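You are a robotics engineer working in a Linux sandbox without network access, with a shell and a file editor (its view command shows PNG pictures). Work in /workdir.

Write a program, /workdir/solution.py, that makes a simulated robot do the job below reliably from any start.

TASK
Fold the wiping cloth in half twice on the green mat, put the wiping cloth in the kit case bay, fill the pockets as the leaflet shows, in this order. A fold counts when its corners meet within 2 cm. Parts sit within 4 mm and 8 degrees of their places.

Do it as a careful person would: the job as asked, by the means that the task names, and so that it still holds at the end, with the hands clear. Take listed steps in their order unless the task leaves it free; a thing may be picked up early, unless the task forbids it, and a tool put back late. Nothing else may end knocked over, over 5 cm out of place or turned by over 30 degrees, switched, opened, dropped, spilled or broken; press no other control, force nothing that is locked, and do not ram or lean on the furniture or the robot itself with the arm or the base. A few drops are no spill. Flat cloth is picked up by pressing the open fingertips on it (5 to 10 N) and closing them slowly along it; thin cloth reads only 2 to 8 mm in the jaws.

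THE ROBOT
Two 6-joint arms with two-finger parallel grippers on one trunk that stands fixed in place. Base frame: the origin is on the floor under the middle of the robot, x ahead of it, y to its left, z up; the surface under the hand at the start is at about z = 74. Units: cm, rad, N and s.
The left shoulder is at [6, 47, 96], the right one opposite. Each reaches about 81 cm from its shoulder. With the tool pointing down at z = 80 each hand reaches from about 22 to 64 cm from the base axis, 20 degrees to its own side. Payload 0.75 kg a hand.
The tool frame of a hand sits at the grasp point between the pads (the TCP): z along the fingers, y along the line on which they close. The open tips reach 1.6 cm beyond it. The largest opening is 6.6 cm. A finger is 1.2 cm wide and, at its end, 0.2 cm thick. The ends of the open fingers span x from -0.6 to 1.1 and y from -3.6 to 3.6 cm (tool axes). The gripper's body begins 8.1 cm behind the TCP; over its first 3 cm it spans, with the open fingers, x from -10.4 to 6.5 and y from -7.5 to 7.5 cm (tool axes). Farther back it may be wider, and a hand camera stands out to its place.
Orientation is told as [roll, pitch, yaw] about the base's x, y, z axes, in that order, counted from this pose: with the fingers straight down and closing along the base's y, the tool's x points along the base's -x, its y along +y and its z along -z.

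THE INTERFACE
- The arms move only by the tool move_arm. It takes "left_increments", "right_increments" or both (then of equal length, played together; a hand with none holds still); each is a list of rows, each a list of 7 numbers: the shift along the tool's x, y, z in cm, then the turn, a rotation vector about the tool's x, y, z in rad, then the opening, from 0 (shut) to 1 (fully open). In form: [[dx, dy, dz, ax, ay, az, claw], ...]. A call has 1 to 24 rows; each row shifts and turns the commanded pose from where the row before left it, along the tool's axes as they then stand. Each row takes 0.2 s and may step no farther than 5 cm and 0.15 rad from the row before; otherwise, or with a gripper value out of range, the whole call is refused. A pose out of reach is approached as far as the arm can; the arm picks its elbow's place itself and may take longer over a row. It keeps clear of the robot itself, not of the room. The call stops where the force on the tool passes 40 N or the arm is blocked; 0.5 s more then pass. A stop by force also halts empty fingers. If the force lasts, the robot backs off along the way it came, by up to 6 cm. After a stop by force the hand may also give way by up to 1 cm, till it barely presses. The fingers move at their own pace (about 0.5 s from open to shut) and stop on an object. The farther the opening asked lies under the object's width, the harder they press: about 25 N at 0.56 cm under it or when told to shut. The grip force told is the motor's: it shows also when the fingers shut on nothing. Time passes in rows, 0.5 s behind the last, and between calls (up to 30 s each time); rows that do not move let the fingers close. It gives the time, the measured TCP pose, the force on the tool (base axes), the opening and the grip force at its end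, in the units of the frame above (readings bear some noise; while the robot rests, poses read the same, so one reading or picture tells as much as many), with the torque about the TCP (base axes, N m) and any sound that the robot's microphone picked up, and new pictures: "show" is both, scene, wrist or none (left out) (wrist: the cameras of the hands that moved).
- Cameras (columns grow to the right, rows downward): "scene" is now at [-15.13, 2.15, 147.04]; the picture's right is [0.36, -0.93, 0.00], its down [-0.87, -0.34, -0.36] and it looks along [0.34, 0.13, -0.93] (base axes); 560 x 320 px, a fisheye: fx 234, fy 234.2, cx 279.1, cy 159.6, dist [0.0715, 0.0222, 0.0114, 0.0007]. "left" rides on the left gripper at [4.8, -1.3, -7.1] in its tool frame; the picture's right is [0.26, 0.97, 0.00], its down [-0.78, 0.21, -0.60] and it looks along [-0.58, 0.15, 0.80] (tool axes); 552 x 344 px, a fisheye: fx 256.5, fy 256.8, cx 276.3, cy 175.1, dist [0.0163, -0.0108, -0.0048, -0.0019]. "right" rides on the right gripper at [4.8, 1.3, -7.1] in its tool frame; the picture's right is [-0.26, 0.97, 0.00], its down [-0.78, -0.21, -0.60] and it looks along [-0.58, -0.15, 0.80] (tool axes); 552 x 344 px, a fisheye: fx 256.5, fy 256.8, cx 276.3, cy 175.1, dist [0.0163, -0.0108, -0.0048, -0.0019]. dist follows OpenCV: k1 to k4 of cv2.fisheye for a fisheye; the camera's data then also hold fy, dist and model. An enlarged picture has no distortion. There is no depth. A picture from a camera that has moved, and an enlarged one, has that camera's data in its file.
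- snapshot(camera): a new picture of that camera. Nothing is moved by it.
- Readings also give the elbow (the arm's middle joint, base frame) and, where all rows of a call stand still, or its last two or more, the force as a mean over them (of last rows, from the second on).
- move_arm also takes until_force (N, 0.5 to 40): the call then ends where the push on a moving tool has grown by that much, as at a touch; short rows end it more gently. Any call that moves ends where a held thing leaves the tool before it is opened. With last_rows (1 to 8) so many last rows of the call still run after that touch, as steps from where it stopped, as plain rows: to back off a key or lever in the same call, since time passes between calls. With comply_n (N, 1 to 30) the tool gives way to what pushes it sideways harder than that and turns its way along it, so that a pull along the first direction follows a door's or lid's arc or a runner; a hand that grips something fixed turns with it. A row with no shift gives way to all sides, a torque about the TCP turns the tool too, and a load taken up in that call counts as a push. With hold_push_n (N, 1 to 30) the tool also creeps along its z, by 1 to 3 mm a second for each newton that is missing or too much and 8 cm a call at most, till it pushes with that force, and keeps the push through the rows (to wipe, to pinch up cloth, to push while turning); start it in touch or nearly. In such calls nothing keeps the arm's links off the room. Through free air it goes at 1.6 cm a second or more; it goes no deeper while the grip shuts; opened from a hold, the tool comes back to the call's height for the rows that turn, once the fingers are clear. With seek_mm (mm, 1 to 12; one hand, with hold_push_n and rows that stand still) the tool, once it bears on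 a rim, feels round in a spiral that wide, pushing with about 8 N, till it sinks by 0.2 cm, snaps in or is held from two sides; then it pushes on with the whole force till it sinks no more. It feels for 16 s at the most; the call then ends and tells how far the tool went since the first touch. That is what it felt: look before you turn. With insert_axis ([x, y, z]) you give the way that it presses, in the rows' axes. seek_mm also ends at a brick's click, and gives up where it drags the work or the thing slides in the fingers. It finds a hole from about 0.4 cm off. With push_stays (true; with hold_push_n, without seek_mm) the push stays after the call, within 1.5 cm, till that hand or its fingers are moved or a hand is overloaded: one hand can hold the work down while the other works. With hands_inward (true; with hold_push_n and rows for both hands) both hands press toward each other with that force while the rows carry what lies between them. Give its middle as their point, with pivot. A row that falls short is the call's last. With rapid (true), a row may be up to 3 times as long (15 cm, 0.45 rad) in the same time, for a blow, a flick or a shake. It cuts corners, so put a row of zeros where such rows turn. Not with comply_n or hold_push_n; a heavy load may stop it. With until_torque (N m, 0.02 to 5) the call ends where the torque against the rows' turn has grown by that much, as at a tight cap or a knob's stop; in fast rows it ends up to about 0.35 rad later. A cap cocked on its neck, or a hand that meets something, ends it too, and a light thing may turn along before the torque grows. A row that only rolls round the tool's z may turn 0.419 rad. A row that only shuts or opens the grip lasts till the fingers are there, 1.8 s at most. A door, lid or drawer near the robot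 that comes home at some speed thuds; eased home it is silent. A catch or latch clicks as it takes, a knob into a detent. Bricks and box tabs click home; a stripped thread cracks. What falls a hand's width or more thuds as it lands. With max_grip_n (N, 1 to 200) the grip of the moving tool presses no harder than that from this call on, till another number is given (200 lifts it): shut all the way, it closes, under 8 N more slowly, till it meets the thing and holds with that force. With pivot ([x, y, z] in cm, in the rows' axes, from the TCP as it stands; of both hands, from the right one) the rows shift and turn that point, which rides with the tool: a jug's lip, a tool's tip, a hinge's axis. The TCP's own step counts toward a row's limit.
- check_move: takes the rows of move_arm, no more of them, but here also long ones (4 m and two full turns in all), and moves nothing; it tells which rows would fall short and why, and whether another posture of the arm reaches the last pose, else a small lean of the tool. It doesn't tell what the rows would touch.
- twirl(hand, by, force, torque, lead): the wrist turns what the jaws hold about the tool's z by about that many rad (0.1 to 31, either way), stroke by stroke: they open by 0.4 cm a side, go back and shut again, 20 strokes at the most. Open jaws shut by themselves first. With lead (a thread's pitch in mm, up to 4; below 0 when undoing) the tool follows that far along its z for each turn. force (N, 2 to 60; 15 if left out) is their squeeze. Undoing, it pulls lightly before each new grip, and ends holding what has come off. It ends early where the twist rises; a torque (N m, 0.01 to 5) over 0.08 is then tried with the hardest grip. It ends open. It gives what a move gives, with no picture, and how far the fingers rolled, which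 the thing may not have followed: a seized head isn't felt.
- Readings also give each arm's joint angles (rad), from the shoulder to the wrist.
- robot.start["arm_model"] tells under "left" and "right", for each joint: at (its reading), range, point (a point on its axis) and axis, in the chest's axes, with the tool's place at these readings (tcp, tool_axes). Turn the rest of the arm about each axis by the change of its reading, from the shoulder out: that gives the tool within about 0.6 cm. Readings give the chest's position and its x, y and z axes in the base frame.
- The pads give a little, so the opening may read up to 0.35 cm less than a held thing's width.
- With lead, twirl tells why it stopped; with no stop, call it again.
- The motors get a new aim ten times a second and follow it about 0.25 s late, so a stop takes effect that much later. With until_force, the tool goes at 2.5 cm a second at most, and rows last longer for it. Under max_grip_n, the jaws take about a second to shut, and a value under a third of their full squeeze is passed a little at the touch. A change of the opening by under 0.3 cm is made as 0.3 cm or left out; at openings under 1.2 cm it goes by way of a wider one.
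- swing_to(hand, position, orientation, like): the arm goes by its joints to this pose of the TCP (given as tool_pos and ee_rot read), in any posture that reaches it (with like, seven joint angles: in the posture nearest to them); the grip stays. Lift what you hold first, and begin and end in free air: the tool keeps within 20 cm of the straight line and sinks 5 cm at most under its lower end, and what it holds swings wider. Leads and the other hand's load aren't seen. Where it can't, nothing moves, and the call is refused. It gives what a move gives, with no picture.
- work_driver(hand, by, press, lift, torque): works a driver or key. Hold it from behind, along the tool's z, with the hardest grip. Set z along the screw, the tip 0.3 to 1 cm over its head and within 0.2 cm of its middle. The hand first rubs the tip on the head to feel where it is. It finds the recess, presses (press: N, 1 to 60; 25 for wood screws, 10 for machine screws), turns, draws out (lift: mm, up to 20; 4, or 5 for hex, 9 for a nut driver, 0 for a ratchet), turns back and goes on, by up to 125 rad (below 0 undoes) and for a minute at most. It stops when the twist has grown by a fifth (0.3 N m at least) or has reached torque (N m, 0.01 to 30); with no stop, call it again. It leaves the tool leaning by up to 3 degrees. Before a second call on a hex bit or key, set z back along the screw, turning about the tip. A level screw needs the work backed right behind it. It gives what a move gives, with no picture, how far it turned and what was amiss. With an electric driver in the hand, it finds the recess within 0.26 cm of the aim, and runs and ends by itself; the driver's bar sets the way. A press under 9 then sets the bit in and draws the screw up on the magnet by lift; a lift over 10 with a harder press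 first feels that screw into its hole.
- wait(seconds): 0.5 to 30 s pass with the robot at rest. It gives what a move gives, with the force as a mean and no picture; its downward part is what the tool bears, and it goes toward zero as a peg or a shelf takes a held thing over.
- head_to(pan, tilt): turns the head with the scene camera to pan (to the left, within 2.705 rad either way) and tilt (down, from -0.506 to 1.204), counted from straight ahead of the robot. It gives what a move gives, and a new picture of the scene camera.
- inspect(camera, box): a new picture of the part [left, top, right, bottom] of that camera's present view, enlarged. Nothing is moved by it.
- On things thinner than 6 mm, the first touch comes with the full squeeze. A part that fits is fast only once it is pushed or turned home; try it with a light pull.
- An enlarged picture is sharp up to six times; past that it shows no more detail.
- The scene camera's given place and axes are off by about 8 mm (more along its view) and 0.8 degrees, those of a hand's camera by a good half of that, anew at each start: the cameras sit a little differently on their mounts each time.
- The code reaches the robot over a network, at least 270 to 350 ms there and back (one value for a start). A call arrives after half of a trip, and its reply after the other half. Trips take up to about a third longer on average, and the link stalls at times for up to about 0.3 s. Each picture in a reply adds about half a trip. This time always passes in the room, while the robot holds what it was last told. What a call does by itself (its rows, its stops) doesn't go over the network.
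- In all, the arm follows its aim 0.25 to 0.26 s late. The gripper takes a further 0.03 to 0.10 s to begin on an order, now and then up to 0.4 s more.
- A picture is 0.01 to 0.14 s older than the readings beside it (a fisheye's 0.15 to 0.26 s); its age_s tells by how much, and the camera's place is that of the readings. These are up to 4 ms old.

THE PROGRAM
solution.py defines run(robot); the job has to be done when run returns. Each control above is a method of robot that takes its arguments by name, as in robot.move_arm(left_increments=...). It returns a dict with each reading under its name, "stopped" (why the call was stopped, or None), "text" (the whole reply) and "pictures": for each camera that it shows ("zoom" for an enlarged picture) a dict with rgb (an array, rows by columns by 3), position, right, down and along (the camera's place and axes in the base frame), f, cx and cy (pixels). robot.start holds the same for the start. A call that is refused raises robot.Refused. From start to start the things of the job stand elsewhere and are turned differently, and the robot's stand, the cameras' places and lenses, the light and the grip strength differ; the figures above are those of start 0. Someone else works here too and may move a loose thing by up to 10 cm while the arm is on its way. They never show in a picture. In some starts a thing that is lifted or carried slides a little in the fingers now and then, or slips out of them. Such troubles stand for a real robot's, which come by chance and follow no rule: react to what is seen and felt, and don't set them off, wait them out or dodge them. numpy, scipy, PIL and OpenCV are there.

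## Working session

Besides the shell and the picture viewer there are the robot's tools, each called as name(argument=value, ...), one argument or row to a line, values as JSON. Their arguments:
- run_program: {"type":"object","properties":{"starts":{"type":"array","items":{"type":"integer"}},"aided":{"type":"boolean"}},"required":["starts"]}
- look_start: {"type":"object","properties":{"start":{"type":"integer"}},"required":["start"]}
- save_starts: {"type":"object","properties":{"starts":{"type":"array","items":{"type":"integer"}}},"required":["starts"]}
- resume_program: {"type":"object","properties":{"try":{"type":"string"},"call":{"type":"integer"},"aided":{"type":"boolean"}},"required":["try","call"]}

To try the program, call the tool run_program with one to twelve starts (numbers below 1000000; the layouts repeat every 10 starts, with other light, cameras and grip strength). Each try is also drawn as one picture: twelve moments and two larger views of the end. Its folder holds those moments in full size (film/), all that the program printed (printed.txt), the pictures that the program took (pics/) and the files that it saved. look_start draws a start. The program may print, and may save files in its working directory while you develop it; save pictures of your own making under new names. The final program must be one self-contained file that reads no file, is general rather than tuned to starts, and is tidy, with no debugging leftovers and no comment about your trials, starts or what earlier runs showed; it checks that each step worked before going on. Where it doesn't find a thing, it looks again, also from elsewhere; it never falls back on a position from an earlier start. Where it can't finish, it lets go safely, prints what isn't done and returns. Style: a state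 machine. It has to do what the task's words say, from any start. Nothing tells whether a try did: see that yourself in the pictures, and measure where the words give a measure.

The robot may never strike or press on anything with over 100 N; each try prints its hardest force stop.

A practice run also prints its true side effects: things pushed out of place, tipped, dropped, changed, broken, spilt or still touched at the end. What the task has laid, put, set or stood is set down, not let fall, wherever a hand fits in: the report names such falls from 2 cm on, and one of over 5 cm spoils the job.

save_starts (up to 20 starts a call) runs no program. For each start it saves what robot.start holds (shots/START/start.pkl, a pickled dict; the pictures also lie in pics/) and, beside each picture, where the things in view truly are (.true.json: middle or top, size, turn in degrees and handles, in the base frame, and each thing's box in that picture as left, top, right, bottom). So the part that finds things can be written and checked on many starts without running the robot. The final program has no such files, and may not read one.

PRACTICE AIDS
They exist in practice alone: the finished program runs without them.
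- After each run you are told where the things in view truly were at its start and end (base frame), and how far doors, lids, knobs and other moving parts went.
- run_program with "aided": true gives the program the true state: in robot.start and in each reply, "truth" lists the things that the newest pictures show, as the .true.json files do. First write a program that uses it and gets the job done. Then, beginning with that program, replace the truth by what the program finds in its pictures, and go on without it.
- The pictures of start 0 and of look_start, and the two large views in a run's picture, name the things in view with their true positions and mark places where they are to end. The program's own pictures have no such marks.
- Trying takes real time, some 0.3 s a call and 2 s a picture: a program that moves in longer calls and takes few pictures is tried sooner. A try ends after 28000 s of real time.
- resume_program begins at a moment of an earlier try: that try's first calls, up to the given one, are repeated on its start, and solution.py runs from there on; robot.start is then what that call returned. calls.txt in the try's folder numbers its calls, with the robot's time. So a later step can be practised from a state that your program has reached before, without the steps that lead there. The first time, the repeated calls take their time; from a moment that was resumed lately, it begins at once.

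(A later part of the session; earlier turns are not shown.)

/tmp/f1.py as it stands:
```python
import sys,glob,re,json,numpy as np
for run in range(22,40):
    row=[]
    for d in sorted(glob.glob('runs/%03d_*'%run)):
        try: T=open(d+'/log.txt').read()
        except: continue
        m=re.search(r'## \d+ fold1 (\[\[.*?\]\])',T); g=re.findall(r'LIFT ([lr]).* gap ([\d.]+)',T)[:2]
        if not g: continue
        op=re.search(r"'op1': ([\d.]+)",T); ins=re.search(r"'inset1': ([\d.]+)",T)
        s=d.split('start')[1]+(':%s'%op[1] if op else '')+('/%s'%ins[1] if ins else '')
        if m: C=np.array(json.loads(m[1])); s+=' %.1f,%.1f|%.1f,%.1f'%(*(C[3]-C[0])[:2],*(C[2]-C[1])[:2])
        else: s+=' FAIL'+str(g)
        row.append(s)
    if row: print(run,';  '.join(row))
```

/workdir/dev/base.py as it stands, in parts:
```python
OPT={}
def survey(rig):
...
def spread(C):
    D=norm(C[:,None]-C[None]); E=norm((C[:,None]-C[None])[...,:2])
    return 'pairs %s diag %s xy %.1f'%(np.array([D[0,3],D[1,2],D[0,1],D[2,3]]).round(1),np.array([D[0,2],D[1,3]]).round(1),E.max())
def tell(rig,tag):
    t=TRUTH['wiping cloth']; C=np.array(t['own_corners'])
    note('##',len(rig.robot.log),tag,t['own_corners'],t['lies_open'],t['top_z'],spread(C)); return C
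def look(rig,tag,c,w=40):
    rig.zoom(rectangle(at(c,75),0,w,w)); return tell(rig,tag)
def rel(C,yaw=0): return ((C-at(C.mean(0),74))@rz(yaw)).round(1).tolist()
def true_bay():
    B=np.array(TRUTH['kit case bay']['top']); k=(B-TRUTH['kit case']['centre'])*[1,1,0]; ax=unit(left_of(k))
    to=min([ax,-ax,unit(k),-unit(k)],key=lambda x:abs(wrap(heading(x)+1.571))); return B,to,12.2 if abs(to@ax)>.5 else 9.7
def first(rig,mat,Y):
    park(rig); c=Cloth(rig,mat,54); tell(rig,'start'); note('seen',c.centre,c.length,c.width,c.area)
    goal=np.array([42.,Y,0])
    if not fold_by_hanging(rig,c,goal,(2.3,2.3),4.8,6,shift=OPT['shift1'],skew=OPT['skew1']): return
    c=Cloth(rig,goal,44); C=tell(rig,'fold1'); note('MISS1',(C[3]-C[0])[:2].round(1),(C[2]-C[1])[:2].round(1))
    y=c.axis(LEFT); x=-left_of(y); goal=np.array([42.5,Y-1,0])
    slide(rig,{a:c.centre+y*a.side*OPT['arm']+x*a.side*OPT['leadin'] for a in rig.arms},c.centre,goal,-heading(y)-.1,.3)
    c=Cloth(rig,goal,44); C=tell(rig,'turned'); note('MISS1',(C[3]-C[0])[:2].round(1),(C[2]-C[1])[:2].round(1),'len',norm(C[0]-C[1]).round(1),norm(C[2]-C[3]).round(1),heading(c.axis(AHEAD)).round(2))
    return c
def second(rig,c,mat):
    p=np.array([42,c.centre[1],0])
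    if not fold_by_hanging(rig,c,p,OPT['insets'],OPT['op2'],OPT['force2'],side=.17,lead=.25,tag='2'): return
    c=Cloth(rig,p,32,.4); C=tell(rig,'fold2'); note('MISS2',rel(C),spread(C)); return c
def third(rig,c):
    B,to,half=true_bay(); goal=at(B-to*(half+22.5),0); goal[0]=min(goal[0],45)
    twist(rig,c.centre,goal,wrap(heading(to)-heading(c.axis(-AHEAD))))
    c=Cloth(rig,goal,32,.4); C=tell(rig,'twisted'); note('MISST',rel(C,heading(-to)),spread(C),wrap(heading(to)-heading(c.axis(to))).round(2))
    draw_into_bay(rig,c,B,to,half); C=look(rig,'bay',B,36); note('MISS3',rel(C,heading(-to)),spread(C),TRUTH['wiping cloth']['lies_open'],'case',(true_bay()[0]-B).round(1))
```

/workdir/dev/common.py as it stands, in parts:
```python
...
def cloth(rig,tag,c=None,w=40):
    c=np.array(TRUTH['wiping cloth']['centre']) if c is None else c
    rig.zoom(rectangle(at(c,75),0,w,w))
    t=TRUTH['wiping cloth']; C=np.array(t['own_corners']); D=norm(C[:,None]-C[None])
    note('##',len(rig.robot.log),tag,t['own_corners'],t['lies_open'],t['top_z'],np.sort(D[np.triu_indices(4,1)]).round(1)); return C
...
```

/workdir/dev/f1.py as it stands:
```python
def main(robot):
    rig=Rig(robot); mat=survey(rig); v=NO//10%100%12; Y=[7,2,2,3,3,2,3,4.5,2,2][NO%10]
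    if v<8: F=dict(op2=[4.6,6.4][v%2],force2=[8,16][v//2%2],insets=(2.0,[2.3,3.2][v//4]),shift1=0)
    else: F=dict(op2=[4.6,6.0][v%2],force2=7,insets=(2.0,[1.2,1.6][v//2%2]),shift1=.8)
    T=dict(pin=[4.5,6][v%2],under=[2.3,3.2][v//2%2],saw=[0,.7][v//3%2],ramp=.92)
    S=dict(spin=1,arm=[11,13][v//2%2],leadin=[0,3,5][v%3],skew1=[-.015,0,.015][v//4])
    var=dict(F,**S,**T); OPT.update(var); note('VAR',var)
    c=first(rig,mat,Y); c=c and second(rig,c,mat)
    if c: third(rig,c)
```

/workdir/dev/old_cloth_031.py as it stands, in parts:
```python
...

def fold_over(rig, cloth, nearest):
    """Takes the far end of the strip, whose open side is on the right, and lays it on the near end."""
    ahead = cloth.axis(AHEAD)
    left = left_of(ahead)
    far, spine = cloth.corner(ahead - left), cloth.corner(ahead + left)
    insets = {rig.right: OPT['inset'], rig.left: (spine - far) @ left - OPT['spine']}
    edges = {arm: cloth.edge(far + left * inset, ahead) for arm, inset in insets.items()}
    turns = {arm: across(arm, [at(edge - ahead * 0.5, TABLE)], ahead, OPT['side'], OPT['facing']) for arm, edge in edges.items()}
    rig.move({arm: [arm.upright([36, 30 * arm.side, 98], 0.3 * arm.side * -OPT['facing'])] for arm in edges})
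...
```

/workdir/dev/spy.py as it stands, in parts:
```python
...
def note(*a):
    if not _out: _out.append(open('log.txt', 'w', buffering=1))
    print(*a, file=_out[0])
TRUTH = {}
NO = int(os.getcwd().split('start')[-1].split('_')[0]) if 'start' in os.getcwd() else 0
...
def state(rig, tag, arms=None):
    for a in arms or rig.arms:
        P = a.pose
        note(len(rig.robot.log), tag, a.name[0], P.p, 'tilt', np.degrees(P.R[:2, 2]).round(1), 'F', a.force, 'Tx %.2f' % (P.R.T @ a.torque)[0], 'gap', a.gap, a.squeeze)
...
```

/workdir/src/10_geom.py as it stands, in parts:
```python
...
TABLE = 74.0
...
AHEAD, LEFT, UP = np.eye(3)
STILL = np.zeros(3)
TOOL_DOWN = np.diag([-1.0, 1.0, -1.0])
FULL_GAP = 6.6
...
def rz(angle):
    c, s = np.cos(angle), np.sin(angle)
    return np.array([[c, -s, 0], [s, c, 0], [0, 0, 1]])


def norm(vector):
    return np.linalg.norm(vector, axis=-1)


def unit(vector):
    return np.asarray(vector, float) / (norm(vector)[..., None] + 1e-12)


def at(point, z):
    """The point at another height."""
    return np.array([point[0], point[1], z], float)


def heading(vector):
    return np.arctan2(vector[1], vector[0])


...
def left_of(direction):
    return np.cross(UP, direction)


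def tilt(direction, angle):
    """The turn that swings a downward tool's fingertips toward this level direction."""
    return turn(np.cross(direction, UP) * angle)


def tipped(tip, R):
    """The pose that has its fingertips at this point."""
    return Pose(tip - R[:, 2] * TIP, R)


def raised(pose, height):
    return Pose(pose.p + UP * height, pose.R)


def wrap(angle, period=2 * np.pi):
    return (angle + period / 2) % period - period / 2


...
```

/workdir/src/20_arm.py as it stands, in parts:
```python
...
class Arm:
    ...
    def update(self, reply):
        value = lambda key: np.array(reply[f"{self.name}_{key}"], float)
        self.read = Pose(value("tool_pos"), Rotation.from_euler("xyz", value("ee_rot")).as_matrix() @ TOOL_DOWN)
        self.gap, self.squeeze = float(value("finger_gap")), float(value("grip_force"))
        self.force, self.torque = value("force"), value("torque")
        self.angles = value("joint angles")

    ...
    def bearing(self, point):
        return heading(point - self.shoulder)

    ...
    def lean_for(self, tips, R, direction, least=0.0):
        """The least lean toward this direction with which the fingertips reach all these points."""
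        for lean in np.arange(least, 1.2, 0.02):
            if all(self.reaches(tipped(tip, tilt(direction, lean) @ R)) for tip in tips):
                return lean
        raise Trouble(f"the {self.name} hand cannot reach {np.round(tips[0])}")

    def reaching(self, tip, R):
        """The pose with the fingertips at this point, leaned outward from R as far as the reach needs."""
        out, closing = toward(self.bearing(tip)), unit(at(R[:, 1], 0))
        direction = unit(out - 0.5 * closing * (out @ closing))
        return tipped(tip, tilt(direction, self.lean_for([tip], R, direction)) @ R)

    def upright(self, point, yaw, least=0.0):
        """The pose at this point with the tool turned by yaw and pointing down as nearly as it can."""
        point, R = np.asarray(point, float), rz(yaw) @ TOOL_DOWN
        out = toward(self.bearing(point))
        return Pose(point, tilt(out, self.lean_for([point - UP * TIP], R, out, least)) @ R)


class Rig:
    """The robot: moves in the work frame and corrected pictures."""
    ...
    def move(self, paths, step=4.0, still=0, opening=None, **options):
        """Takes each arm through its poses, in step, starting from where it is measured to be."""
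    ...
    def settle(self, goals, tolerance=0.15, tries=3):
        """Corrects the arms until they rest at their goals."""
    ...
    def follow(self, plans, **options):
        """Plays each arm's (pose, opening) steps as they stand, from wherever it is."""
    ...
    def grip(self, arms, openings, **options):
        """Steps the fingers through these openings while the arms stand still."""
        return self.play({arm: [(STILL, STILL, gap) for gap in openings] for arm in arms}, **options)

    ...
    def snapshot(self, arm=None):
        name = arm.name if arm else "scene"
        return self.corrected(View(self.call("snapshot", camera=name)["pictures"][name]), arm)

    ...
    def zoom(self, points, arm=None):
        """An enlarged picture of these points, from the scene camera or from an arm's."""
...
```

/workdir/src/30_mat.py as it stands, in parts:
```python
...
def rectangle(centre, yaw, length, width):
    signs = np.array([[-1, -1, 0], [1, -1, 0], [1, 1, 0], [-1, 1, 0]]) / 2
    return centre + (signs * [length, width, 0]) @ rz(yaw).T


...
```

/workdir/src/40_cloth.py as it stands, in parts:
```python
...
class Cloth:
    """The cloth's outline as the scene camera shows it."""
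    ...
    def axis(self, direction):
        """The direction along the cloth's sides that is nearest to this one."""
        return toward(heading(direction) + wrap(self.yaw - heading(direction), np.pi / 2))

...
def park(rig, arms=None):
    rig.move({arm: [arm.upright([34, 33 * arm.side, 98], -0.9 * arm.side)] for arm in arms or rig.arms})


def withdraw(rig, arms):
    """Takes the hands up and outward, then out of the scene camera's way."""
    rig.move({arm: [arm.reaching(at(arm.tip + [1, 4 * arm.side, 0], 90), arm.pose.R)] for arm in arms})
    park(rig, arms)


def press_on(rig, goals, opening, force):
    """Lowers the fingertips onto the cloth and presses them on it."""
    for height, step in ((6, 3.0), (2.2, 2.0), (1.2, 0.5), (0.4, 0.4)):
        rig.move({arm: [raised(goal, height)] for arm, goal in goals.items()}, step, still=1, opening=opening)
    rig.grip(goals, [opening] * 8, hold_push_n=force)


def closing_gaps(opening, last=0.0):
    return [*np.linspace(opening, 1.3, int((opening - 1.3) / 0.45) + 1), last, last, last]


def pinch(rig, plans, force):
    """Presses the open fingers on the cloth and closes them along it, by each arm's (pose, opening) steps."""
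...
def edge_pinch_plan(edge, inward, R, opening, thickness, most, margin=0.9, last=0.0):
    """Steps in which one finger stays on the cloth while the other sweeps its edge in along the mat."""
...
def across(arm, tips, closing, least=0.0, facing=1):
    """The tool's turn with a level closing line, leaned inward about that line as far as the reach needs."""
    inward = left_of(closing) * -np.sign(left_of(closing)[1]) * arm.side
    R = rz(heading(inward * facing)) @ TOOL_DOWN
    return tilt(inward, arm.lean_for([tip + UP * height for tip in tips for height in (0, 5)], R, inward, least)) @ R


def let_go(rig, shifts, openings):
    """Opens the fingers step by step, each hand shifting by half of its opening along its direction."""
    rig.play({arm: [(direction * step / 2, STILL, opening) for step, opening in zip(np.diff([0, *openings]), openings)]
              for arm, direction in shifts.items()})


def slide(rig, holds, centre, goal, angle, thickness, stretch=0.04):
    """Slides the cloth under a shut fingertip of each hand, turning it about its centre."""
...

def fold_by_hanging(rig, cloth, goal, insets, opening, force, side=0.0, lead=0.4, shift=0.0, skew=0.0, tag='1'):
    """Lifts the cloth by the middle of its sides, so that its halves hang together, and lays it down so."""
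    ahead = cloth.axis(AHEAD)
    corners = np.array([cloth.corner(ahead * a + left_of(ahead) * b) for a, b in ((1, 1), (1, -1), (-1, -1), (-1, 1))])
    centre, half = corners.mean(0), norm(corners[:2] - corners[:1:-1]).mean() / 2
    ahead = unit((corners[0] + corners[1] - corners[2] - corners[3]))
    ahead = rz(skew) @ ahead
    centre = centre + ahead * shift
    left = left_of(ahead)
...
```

```bash
cd /workdir && cp src/40_cloth.py dev/old_cloth_032.py && python3 - <<'E'
s=open('src/40_cloth.py').read()
old=open('dev/old_cloth_031.py').read()
head=s[:s.index('def fold_by_hanging')]
f1=old[old.index('def fold_by_hanging'):old.index('def fold_over')]
new=head+f1+'''def fold_back(rig, cloth, goal):
    """Lifts the strip by its near hem, lays its free half down upside down and the held half on top of that."""
    ahead = cloth.axis(AHEAD)
    left = left_of(ahead)
    corner, spine = cloth.corner(-ahead - left), cloth.corner(-ahead + left)
    insets = {rig.right: OPT['inset'], rig.left: (spine - corner) @ left - OPT['spine']}
    edges = {arm: cloth.edge(corner + left * inset, -ahead) for arm, inset in insets.items()}
    side, facing, opening = OPT['side'], OPT['facing'], OPT['op2']
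    turns = {arm: across(arm, [at(edge, TABLE)], ahead, side, facing) for arm, edge in edges.items()}
    rig.move({arm: [arm.upright([36, 30 * arm.side, 98], -0.3 * arm.side * facing)] for arm in edges})
    rig.move({arm: [arm.reaching(at(edge + ahead * 5 + left * arm.side * 4, 90), turns[arm])] for arm, edge in edges.items()}, opening=opening)
    pinch(rig, {arm: edge_pinch_plan(edge, ahead, turns[arm], opening, OPT['thick2'], 0.08) for arm, edge in edges.items()}, OPT['force2'])
    slid = {arm: (arm.tip - edge) @ left for arm, edge in edges.items()}
    note('depth', [round((a.tip - edges[a]) @ ahead, 1) for a in edges], 'slid', np.round(list(slid.values()), 1))
    asides = {arm: insets[arm] + slid[arm] * OPT['keep'] for arm in edges}
    hem = opening - 0.9

    def go(corner, ahead, *stations, **options):
        rig.move({arm: [tipped(tip, across(arm, [tip], ahead, side, facing))
                        for tip in (at(corner + ahead * along + left_of(ahead) * aside, TABLE + height) for along, height in stations)]
                  for arm, aside in asides.items()}, **options)

    go(corner, ahead, (hem + 1, 6.5), step=1.5, still=1)
    state(rig, 'LIFT', edges); look(rig, 'lift2', corner + left * 8 + ahead * 4, 26)
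    if min(arm.gap for arm in edges) < 0.1:
        return False
    drop = 32.3 - hem
    corner, ahead = goal - AHEAD * 8.2 - LEFT * 8.2, AHEAD
    go(corner, ahead, (2, 16), (0, drop + 4), (-3.4, drop + 4), step=2, still=4)
    rig.zoom(rectangle(at(goal + AHEAD * 10, 75), 0, 50, 50)); tell(rig, 'hang2')
    go(corner, ahead, (-3.4, drop + 0.9), (1.6, drop - 2.4), (19.5, drop - 17.8), step=1.2, still=1)
    radius = 16.1 - hem
    go(corner, ahead, (16, radius - 0.5), step=1.2, still=1)
    seen = Cloth(rig, goal, 30); tell(rig, 'up2')
    near, other = seen.corner(-AHEAD - LEFT), seen.corner(-AHEAD + LEFT)
    ahead = -left_of(unit(other - near))
    note('shift', near - corner, 'yaw', round(heading(ahead), 2))
    corner = near + left_of(ahead) * OPT['dy']
    end, low = hem - OPT['lag'], OPT['low']
    go(corner, ahead, (end + 8, radius - 2), (end + 3.5, 6.5), (end + 1.2, 3.9), step=1.2, still=1)
    go(corner, ahead, (end + 0.3, low + 0.9), step=0.7, still=1)
    go(corner, ahead, (end, low), step=0.5, still=1)
    look(rig, 'laid2', goal, 28); note('tip', rig.right.tip - near)
    let_go(rig, {arm: -ahead for arm in edges}, (1.5, 3, 4.2, 4.2))
    go(corner, ahead, (end - 2.1 - OPT['sweep'], low + 1.5), (end - 2.6 - OPT['sweep'], 11), step=1.2)
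    withdraw(rig, edges)
    return True


def twist(rig, centre, goal, angle):
    """Turns and shifts the folded cloth under the open fingertips of the nearer hand."""
    arm = rig.left if centre[1] + goal[1] > 0 else rig.right
    steps = np.linspace(0, 1, int(max(abs(angle) / 0.1, norm((goal - centre)[:2]))) + 3)
    plan = []
    for t in [*steps, 1]:
        tip = at(centre + (goal - centre) * t, TABLE + 0.7)
        R = rz(arm.bearing(goal) + angle * (t - 0.5)) @ TOOL_DOWN
        out = unit(at(R[:, 0], 0)) * np.sign(R[:, 0] @ (tip - arm.shoulder))
        plan.append((tipped(tip, tilt(out, arm.lean_for([tip], R, out)) @ R), FULL_GAP))
    rig.move({arm: [raised(plan[0][0], 14)]}, opening=FULL_GAP)
    press_on(rig, {arm: plan[0][0]}, FULL_GAP, 5)
    rig.follow({arm: plan}, hold_push_n=5)
    rig.move({arm: [raised(arm.pose, 10)]}, step=2)
    withdraw(rig, [arm])


def shovel(rig, edge, out):
    """Slips a finger of the right hand under the cloth's edge, while the left hand holds the cloth down, and shuts."""
    arm = rig.right
    spot = at(edge - out * OPT['pin'], TABLE + 0.7)
    pin = tipped(spot, across(rig.left, [spot], left_of(out), 0.5, -1))

    def pose(depth, height, gap=FULL_GAP, aside=0.0):
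        lean = 0.8 + (OPT['ramp'] - 0.8) * gap / FULL_GAP
        lower = out * np.cos(lean) - UP * np.sin(lean)
        return tipped(at(edge - out * depth + left_of(out) * aside, TABLE + height) - lower * (gap / 2 + 0.2),
                      tilt(-out, lean) @ rz(heading(left_of(out))) @ TOOL_DOWN)

    rig.move({rig.left: [rig.left.upright([36, 28, 98], 0.3), raised(pin, 12)]}, opening=0)
    press_on(rig, {rig.left: pin}, 0.0, 5)
    rig.grip([rig.left], [0.0] * 2, hold_push_n=5, push_stays=True)
    rig.move({arm: [arm.reaching(at(edge + out * 10, 90), tilt(-out, 0.65) @ rz(heading(left_of(out))) @ TOOL_DOWN), pose(-2, 8)]}, opening=FULL_GAP)
    for height, step in ((2.2, 2.0), (1.2, 0.5), (0.3, 0.4)):
        rig.move({arm: [pose(-1.5, height)]}, step, still=1)
    down = dict(hold_push_n=OPT['down'], insert_axis=[float(v) for v in arm.aim.T @ -UP])
    rig.grip([arm], [FULL_GAP] * 6, **down)
    low = lambda: rz(-heading(-out)) @ (arm.tip + arm.pose.R[:, 1] * -np.sign(arm.pose.R[2, 1]) * (arm.gap / 2 + 0.2) - edge)
    note('down', low(), arm.force); look(rig, 'down3', edge, 20)
    depths = np.linspace(-1.5, OPT['under'], 13)
    rig.follow({arm: [(pose(depth, 0, aside=OPT['saw'] * np.sin(k * np.pi / 3)), FULL_GAP) for k, depth in enumerate(depths)] + [(pose(depths[-1], 0), FULL_GAP)]}, **down)
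    note('under', low()); look(rig, 'under3', edge, 20); rig.snapshot(arm)
    depth = low()[0]
    rig.follow({arm: [(pose(depth, 0.1 * (FULL_GAP - gap), gap), gap) for gap in closing_gaps(FULL_GAP)]})
    note('shut', low(), arm.gap); look(rig, 'shut3', edge, 20)
    rig.move({rig.left: [raised(rig.left.pose, 9)]}, step=2)
    withdraw(rig, [rig.left])


def draw_into_bay(rig, cloth, bay, entry, half):
    """Takes the folded cloth by its spine and draws it over the case's rim, so that it never hangs."""
    arm = rig.right
    out = cloth.axis(entry)
    edge = cloth.edge(cloth.centre, out)
    R = rz(heading(left_of(out))) @ TOOL_DOWN
    shovel(rig, edge, out)
    hold = at(arm.tip, 0)
    depth = 2.0
    line = at(bay, 0)
    rim, end = line - entry * half, line + entry * (min(half - 0.6, 9.3) - depth)
    angle = wrap(heading(entry) - heading(out))

    def pose(point, height, turned=1, lead=0.7):
        return arm.reaching(at(point, TABLE + height), rz(angle * turned) @ tilt(out, -lead) @ R)

    high = 6.4
    rig.move({arm: [pose(hold + out * 1.0, 4, 0, 0.78)]}, step=1, still=1)
    state(rig, 'LIFT', [arm]); look(rig, 'lift3', hold - out * 4, 30)
    lead = 0.35
    rig.move({arm: [pose(rim - entry * 13, 5.5), pose(rim - entry * 5, high)]}, step=1.2, still=1)
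    rig.settle({arm: pose(rim - entry * 5, high)}, 0.5); look(rig, 'rim3', rim - entry * 8, 36)
    rig.move({arm: [pose(rim + entry * 2, high), pose(rim + entry * 7, high - 1)]}, step=1.2, still=1); look(rig, 'half3', rim, 36)
    rig.move({arm: [pose(end - entry * 3, 4.3, 1, lead), pose(end, 3.0, 1, lead)]}, step=1.2, still=1); look(rig, 'in3', bay, 36)
    rig.move({arm: [pose(end, 1.7, 1, lead)]}, step=1, still=1)
    let_go(rig, {arm: STILL}, (1.8, 2.8, 2.8))
    rig.move({arm: [pose(end + entry * 1.8, 6, 1, lead), pose(end + entry * 1.8, 14, 1, lead)]}, step=1.2)
    rig.move({arm: [arm.upright([25, -55, 102], 0)]})
'''
open('src/40_cloth.py','w').write(new)
b=open('dev/base.py').read()
b=b[:b.index('def first')]+'''def first(rig,mat,Y):
    park(rig); c=Cloth(rig,mat,54); tell(rig,'start'); note('seen',c.centre,c.length,c.width,c.area)
    goal=np.array([42.,Y,0])
    if not fold_by_hanging(rig,c,goal): return
    c=Cloth(rig,goal,44); C=tell(rig,'fold1'); note('MISS1',(C[3]-C[0])[:2].round(1),(C[2]-C[1])[:2].round(1))
    y=c.axis(LEFT); x=-left_of(y); goal=np.array([42.8,Y,0])
    slide(rig,{a:c.centre+y*a.side*OPT['arm']+x*a.side*OPT['leadin'] for a in rig.arms},c.centre,goal,-heading(y)-.1,.3)
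    c=Cloth(rig,goal,44); C=tell(rig,'turned'); note('MISS1',(C[3]-C[0])[:2].round(1),(C[2]-C[1])[:2].round(1),'len',norm(C[0]-C[1]).round(1),norm(C[2]-C[3]).round(1),heading(c.axis(AHEAD)).round(2))
    return c
def second(rig,c,mat):
    p=np.array([41.5,c.centre[1],0])
    if not fold_back(rig,c,p): return
    c=Cloth(rig,p,32,.4); C=tell(rig,'fold2'); note('MISS2',rel(C),spread(C)); return c
def third(rig,c):
    B,to,half=true_bay(); goal=at(B-to*(half+26.3),0)
    goal+=left_of(to)*(np.clip(goal[0],35,47)-goal[0])
    twist(rig,c.centre,goal,wrap(heading(to)-heading(c.axis(AHEAD))))
    c=Cloth(rig,goal,32,.4); C=tell(rig,'twisted'); note('MISST',rel(C,heading(to)),spread(C),wrap(heading(to)-heading(c.axis(to))).round(2),(c.centre-goal).round(1))
    B,to,half=true_bay()
    draw_into_bay(rig,c,B,to,half); C=look(rig,'bay',B,36); note('MISS3',rel(C,heading(to)),spread(C),TRUTH['wiping cloth']['lies_open'],'case',(true_bay()[0]-B).round(1))
'''
open('dev/base.py','w').write(b)
open('dev/f1.py','w').write('''def main(robot):
    rig=Rig(robot); mat=survey(rig); v=NO//10%100%12; Y=[7,2,2,3,3,2,3,4.5,2,2][NO%10]
    F=dict(op2=[5.0,4.4,5.0][v%3],force2=[7,10][v//6],low=[1.2,2.0][v//3%2],sweep=[0,0,1.5][v%3])
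    G=dict(side=.17,facing=-1) if v%2 else dict(side=.5,facing=1)
    T=dict(pin=[5,7][v//2%2],under=2.8,saw=[0,.7][v//4%2],ramp=[1.05,1.05,.92][v//4],down=3)
    var=dict(F,**G,**T); OPT.update(var,spin=1,arm=12,leadin=2,op1=4.4,inset1=1.9,inset=1.9,spine=2.2,thick2=.15,keep=.3,dy=0,lag=.6); note('VAR',var)
    c=first(rig,mat,Y); c=c and second(rig,c,mat)
    if c: third(rig,c)
''')
E
dev/build.sh dev/base.py dev/f1.py; cat /tmp/k.py
```

```text
built
exec(open('/workdir/dev/dry.py').read())
import json,glob,traceback
def fake(centre,l,w,yaw=0):
    c=Cloth0.__new__(Cloth0); c.points=level_grid(at(centre,0),yaw,l,w,.2).reshape(-1,3); c.centre=at(centre,0); c.length,c.width,c.yaw,c.area=l,w,yaw,l*w; return c
Cloth0=Cloth; O=dict(OPT)
for no in range(10):
    T={t['name']:t for t in (lambda j:j if isinstance(j,list) else j['things'])(json.load(open(glob.glob('/workdir/shots/%d/pics/*scene*.true.json'%no)[0])))}
    if 'kit case bay' not in T: print('no bay',no); continue
    rig,bad=dry(no,None); G['TRUTH'].update(T); G['Rig']=lambda r:rig; G['note']=lambda *a:None; rig.zoom=rig.snapshot=lambda *a:None
    mat=np.array(T['green mat']['top']); G['survey']=lambda r:mat; C=np.array(T['wiping cloth']['own_corners'])
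    for G["NO"] in [no+10*v for v in map(int,sys.argv[1:])]:
        n=[0]; rig.robot.log.clear(); G['OPT'].update(O)
        def cl(rig,c,*a):
            n[0]+=1; k=n[0]
            if k==1: return fake(C.mean(0),32.3,32.3,heading(C[2]-C[1]))
            if k==2: return fake(c,16,32.3)
            if k==3: cl.c=c; return fake(c,32.3,16)
            if k==4: return fake(c,16,16)
            return fake(c,16,16,heading(G['true_bay']()[1]))
        G['Cloth']=cl
        try: G['main'](None)
        except Exception: print(no,G['NO']," ".join(traceback.format_exc().split()[-40:])[-190:])
        seen=set()
        for b in bad:
            if (b[0],b[1]//4) not in seen: print(G['NO'],b); seen.add((b[0],b[1]//4))
        bad.clear()
```

```bash
cd /workdir && sed -i 's/if k==4: return fake(c,16,16)/if k in (4,5): return fake(c,16,16)/' /tmp/k.py && cp /tmp/k.py dev/k.py && cat dev/dry.py | head -50; timeout 500 python3 /tmp/k.py 0 1 2>&1 | cut -c1-200 | head -50
```

```text
"kinematic dry run of solution.py with a fake robot and a fake cloth"
import pickle,sys,os,numpy as np
os.makedirs('/tmp/dry',exist_ok=True); os.chdir('/tmp/dry')
G={}; exec(open('/workdir/solution.py').read(),G); globals().update(G)
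LIM=np.array([[-3.05,3.05],[-1.8,1.22],[.04,3.1],[-3.05,3.05],[-1.83,2.19],[-3.05,3.05]])
def margin(a,g):
    q=a.inverse(g); return min((q-LIM[:,0]).min(),(LIM[:,1]-q).min(),(q[4]-.2),(60.3-norm(g.p-g.R[:,2]*a.HAND-a.shoulder))/10)
def dry(no,hook):
    st=pickle.load(open('/workdir/shots/%d/start.pkl'%(no%10),'rb'))
    class F: start=st; log=[]
    rig=Rig(F()); bad=[]
    def play(rows,**o):
        for a,rs in rows.items():
            p,R=a.read
            for s,w,g in rs:
                p,R=p+s,turn(w)@R; m=margin(a,Pose(p,R))
                if m<.02: bad.append((a.name,len(F.log),p.round(0).tolist(),a.inverse(Pose(p,R)).round(1).tolist()))
            a.read=Pose(p,R); a.aim=R; a.opening=g; a.gap=max(g,.2)
        F.log.append(1); return True
    rig.play=play; return rig,bad
```

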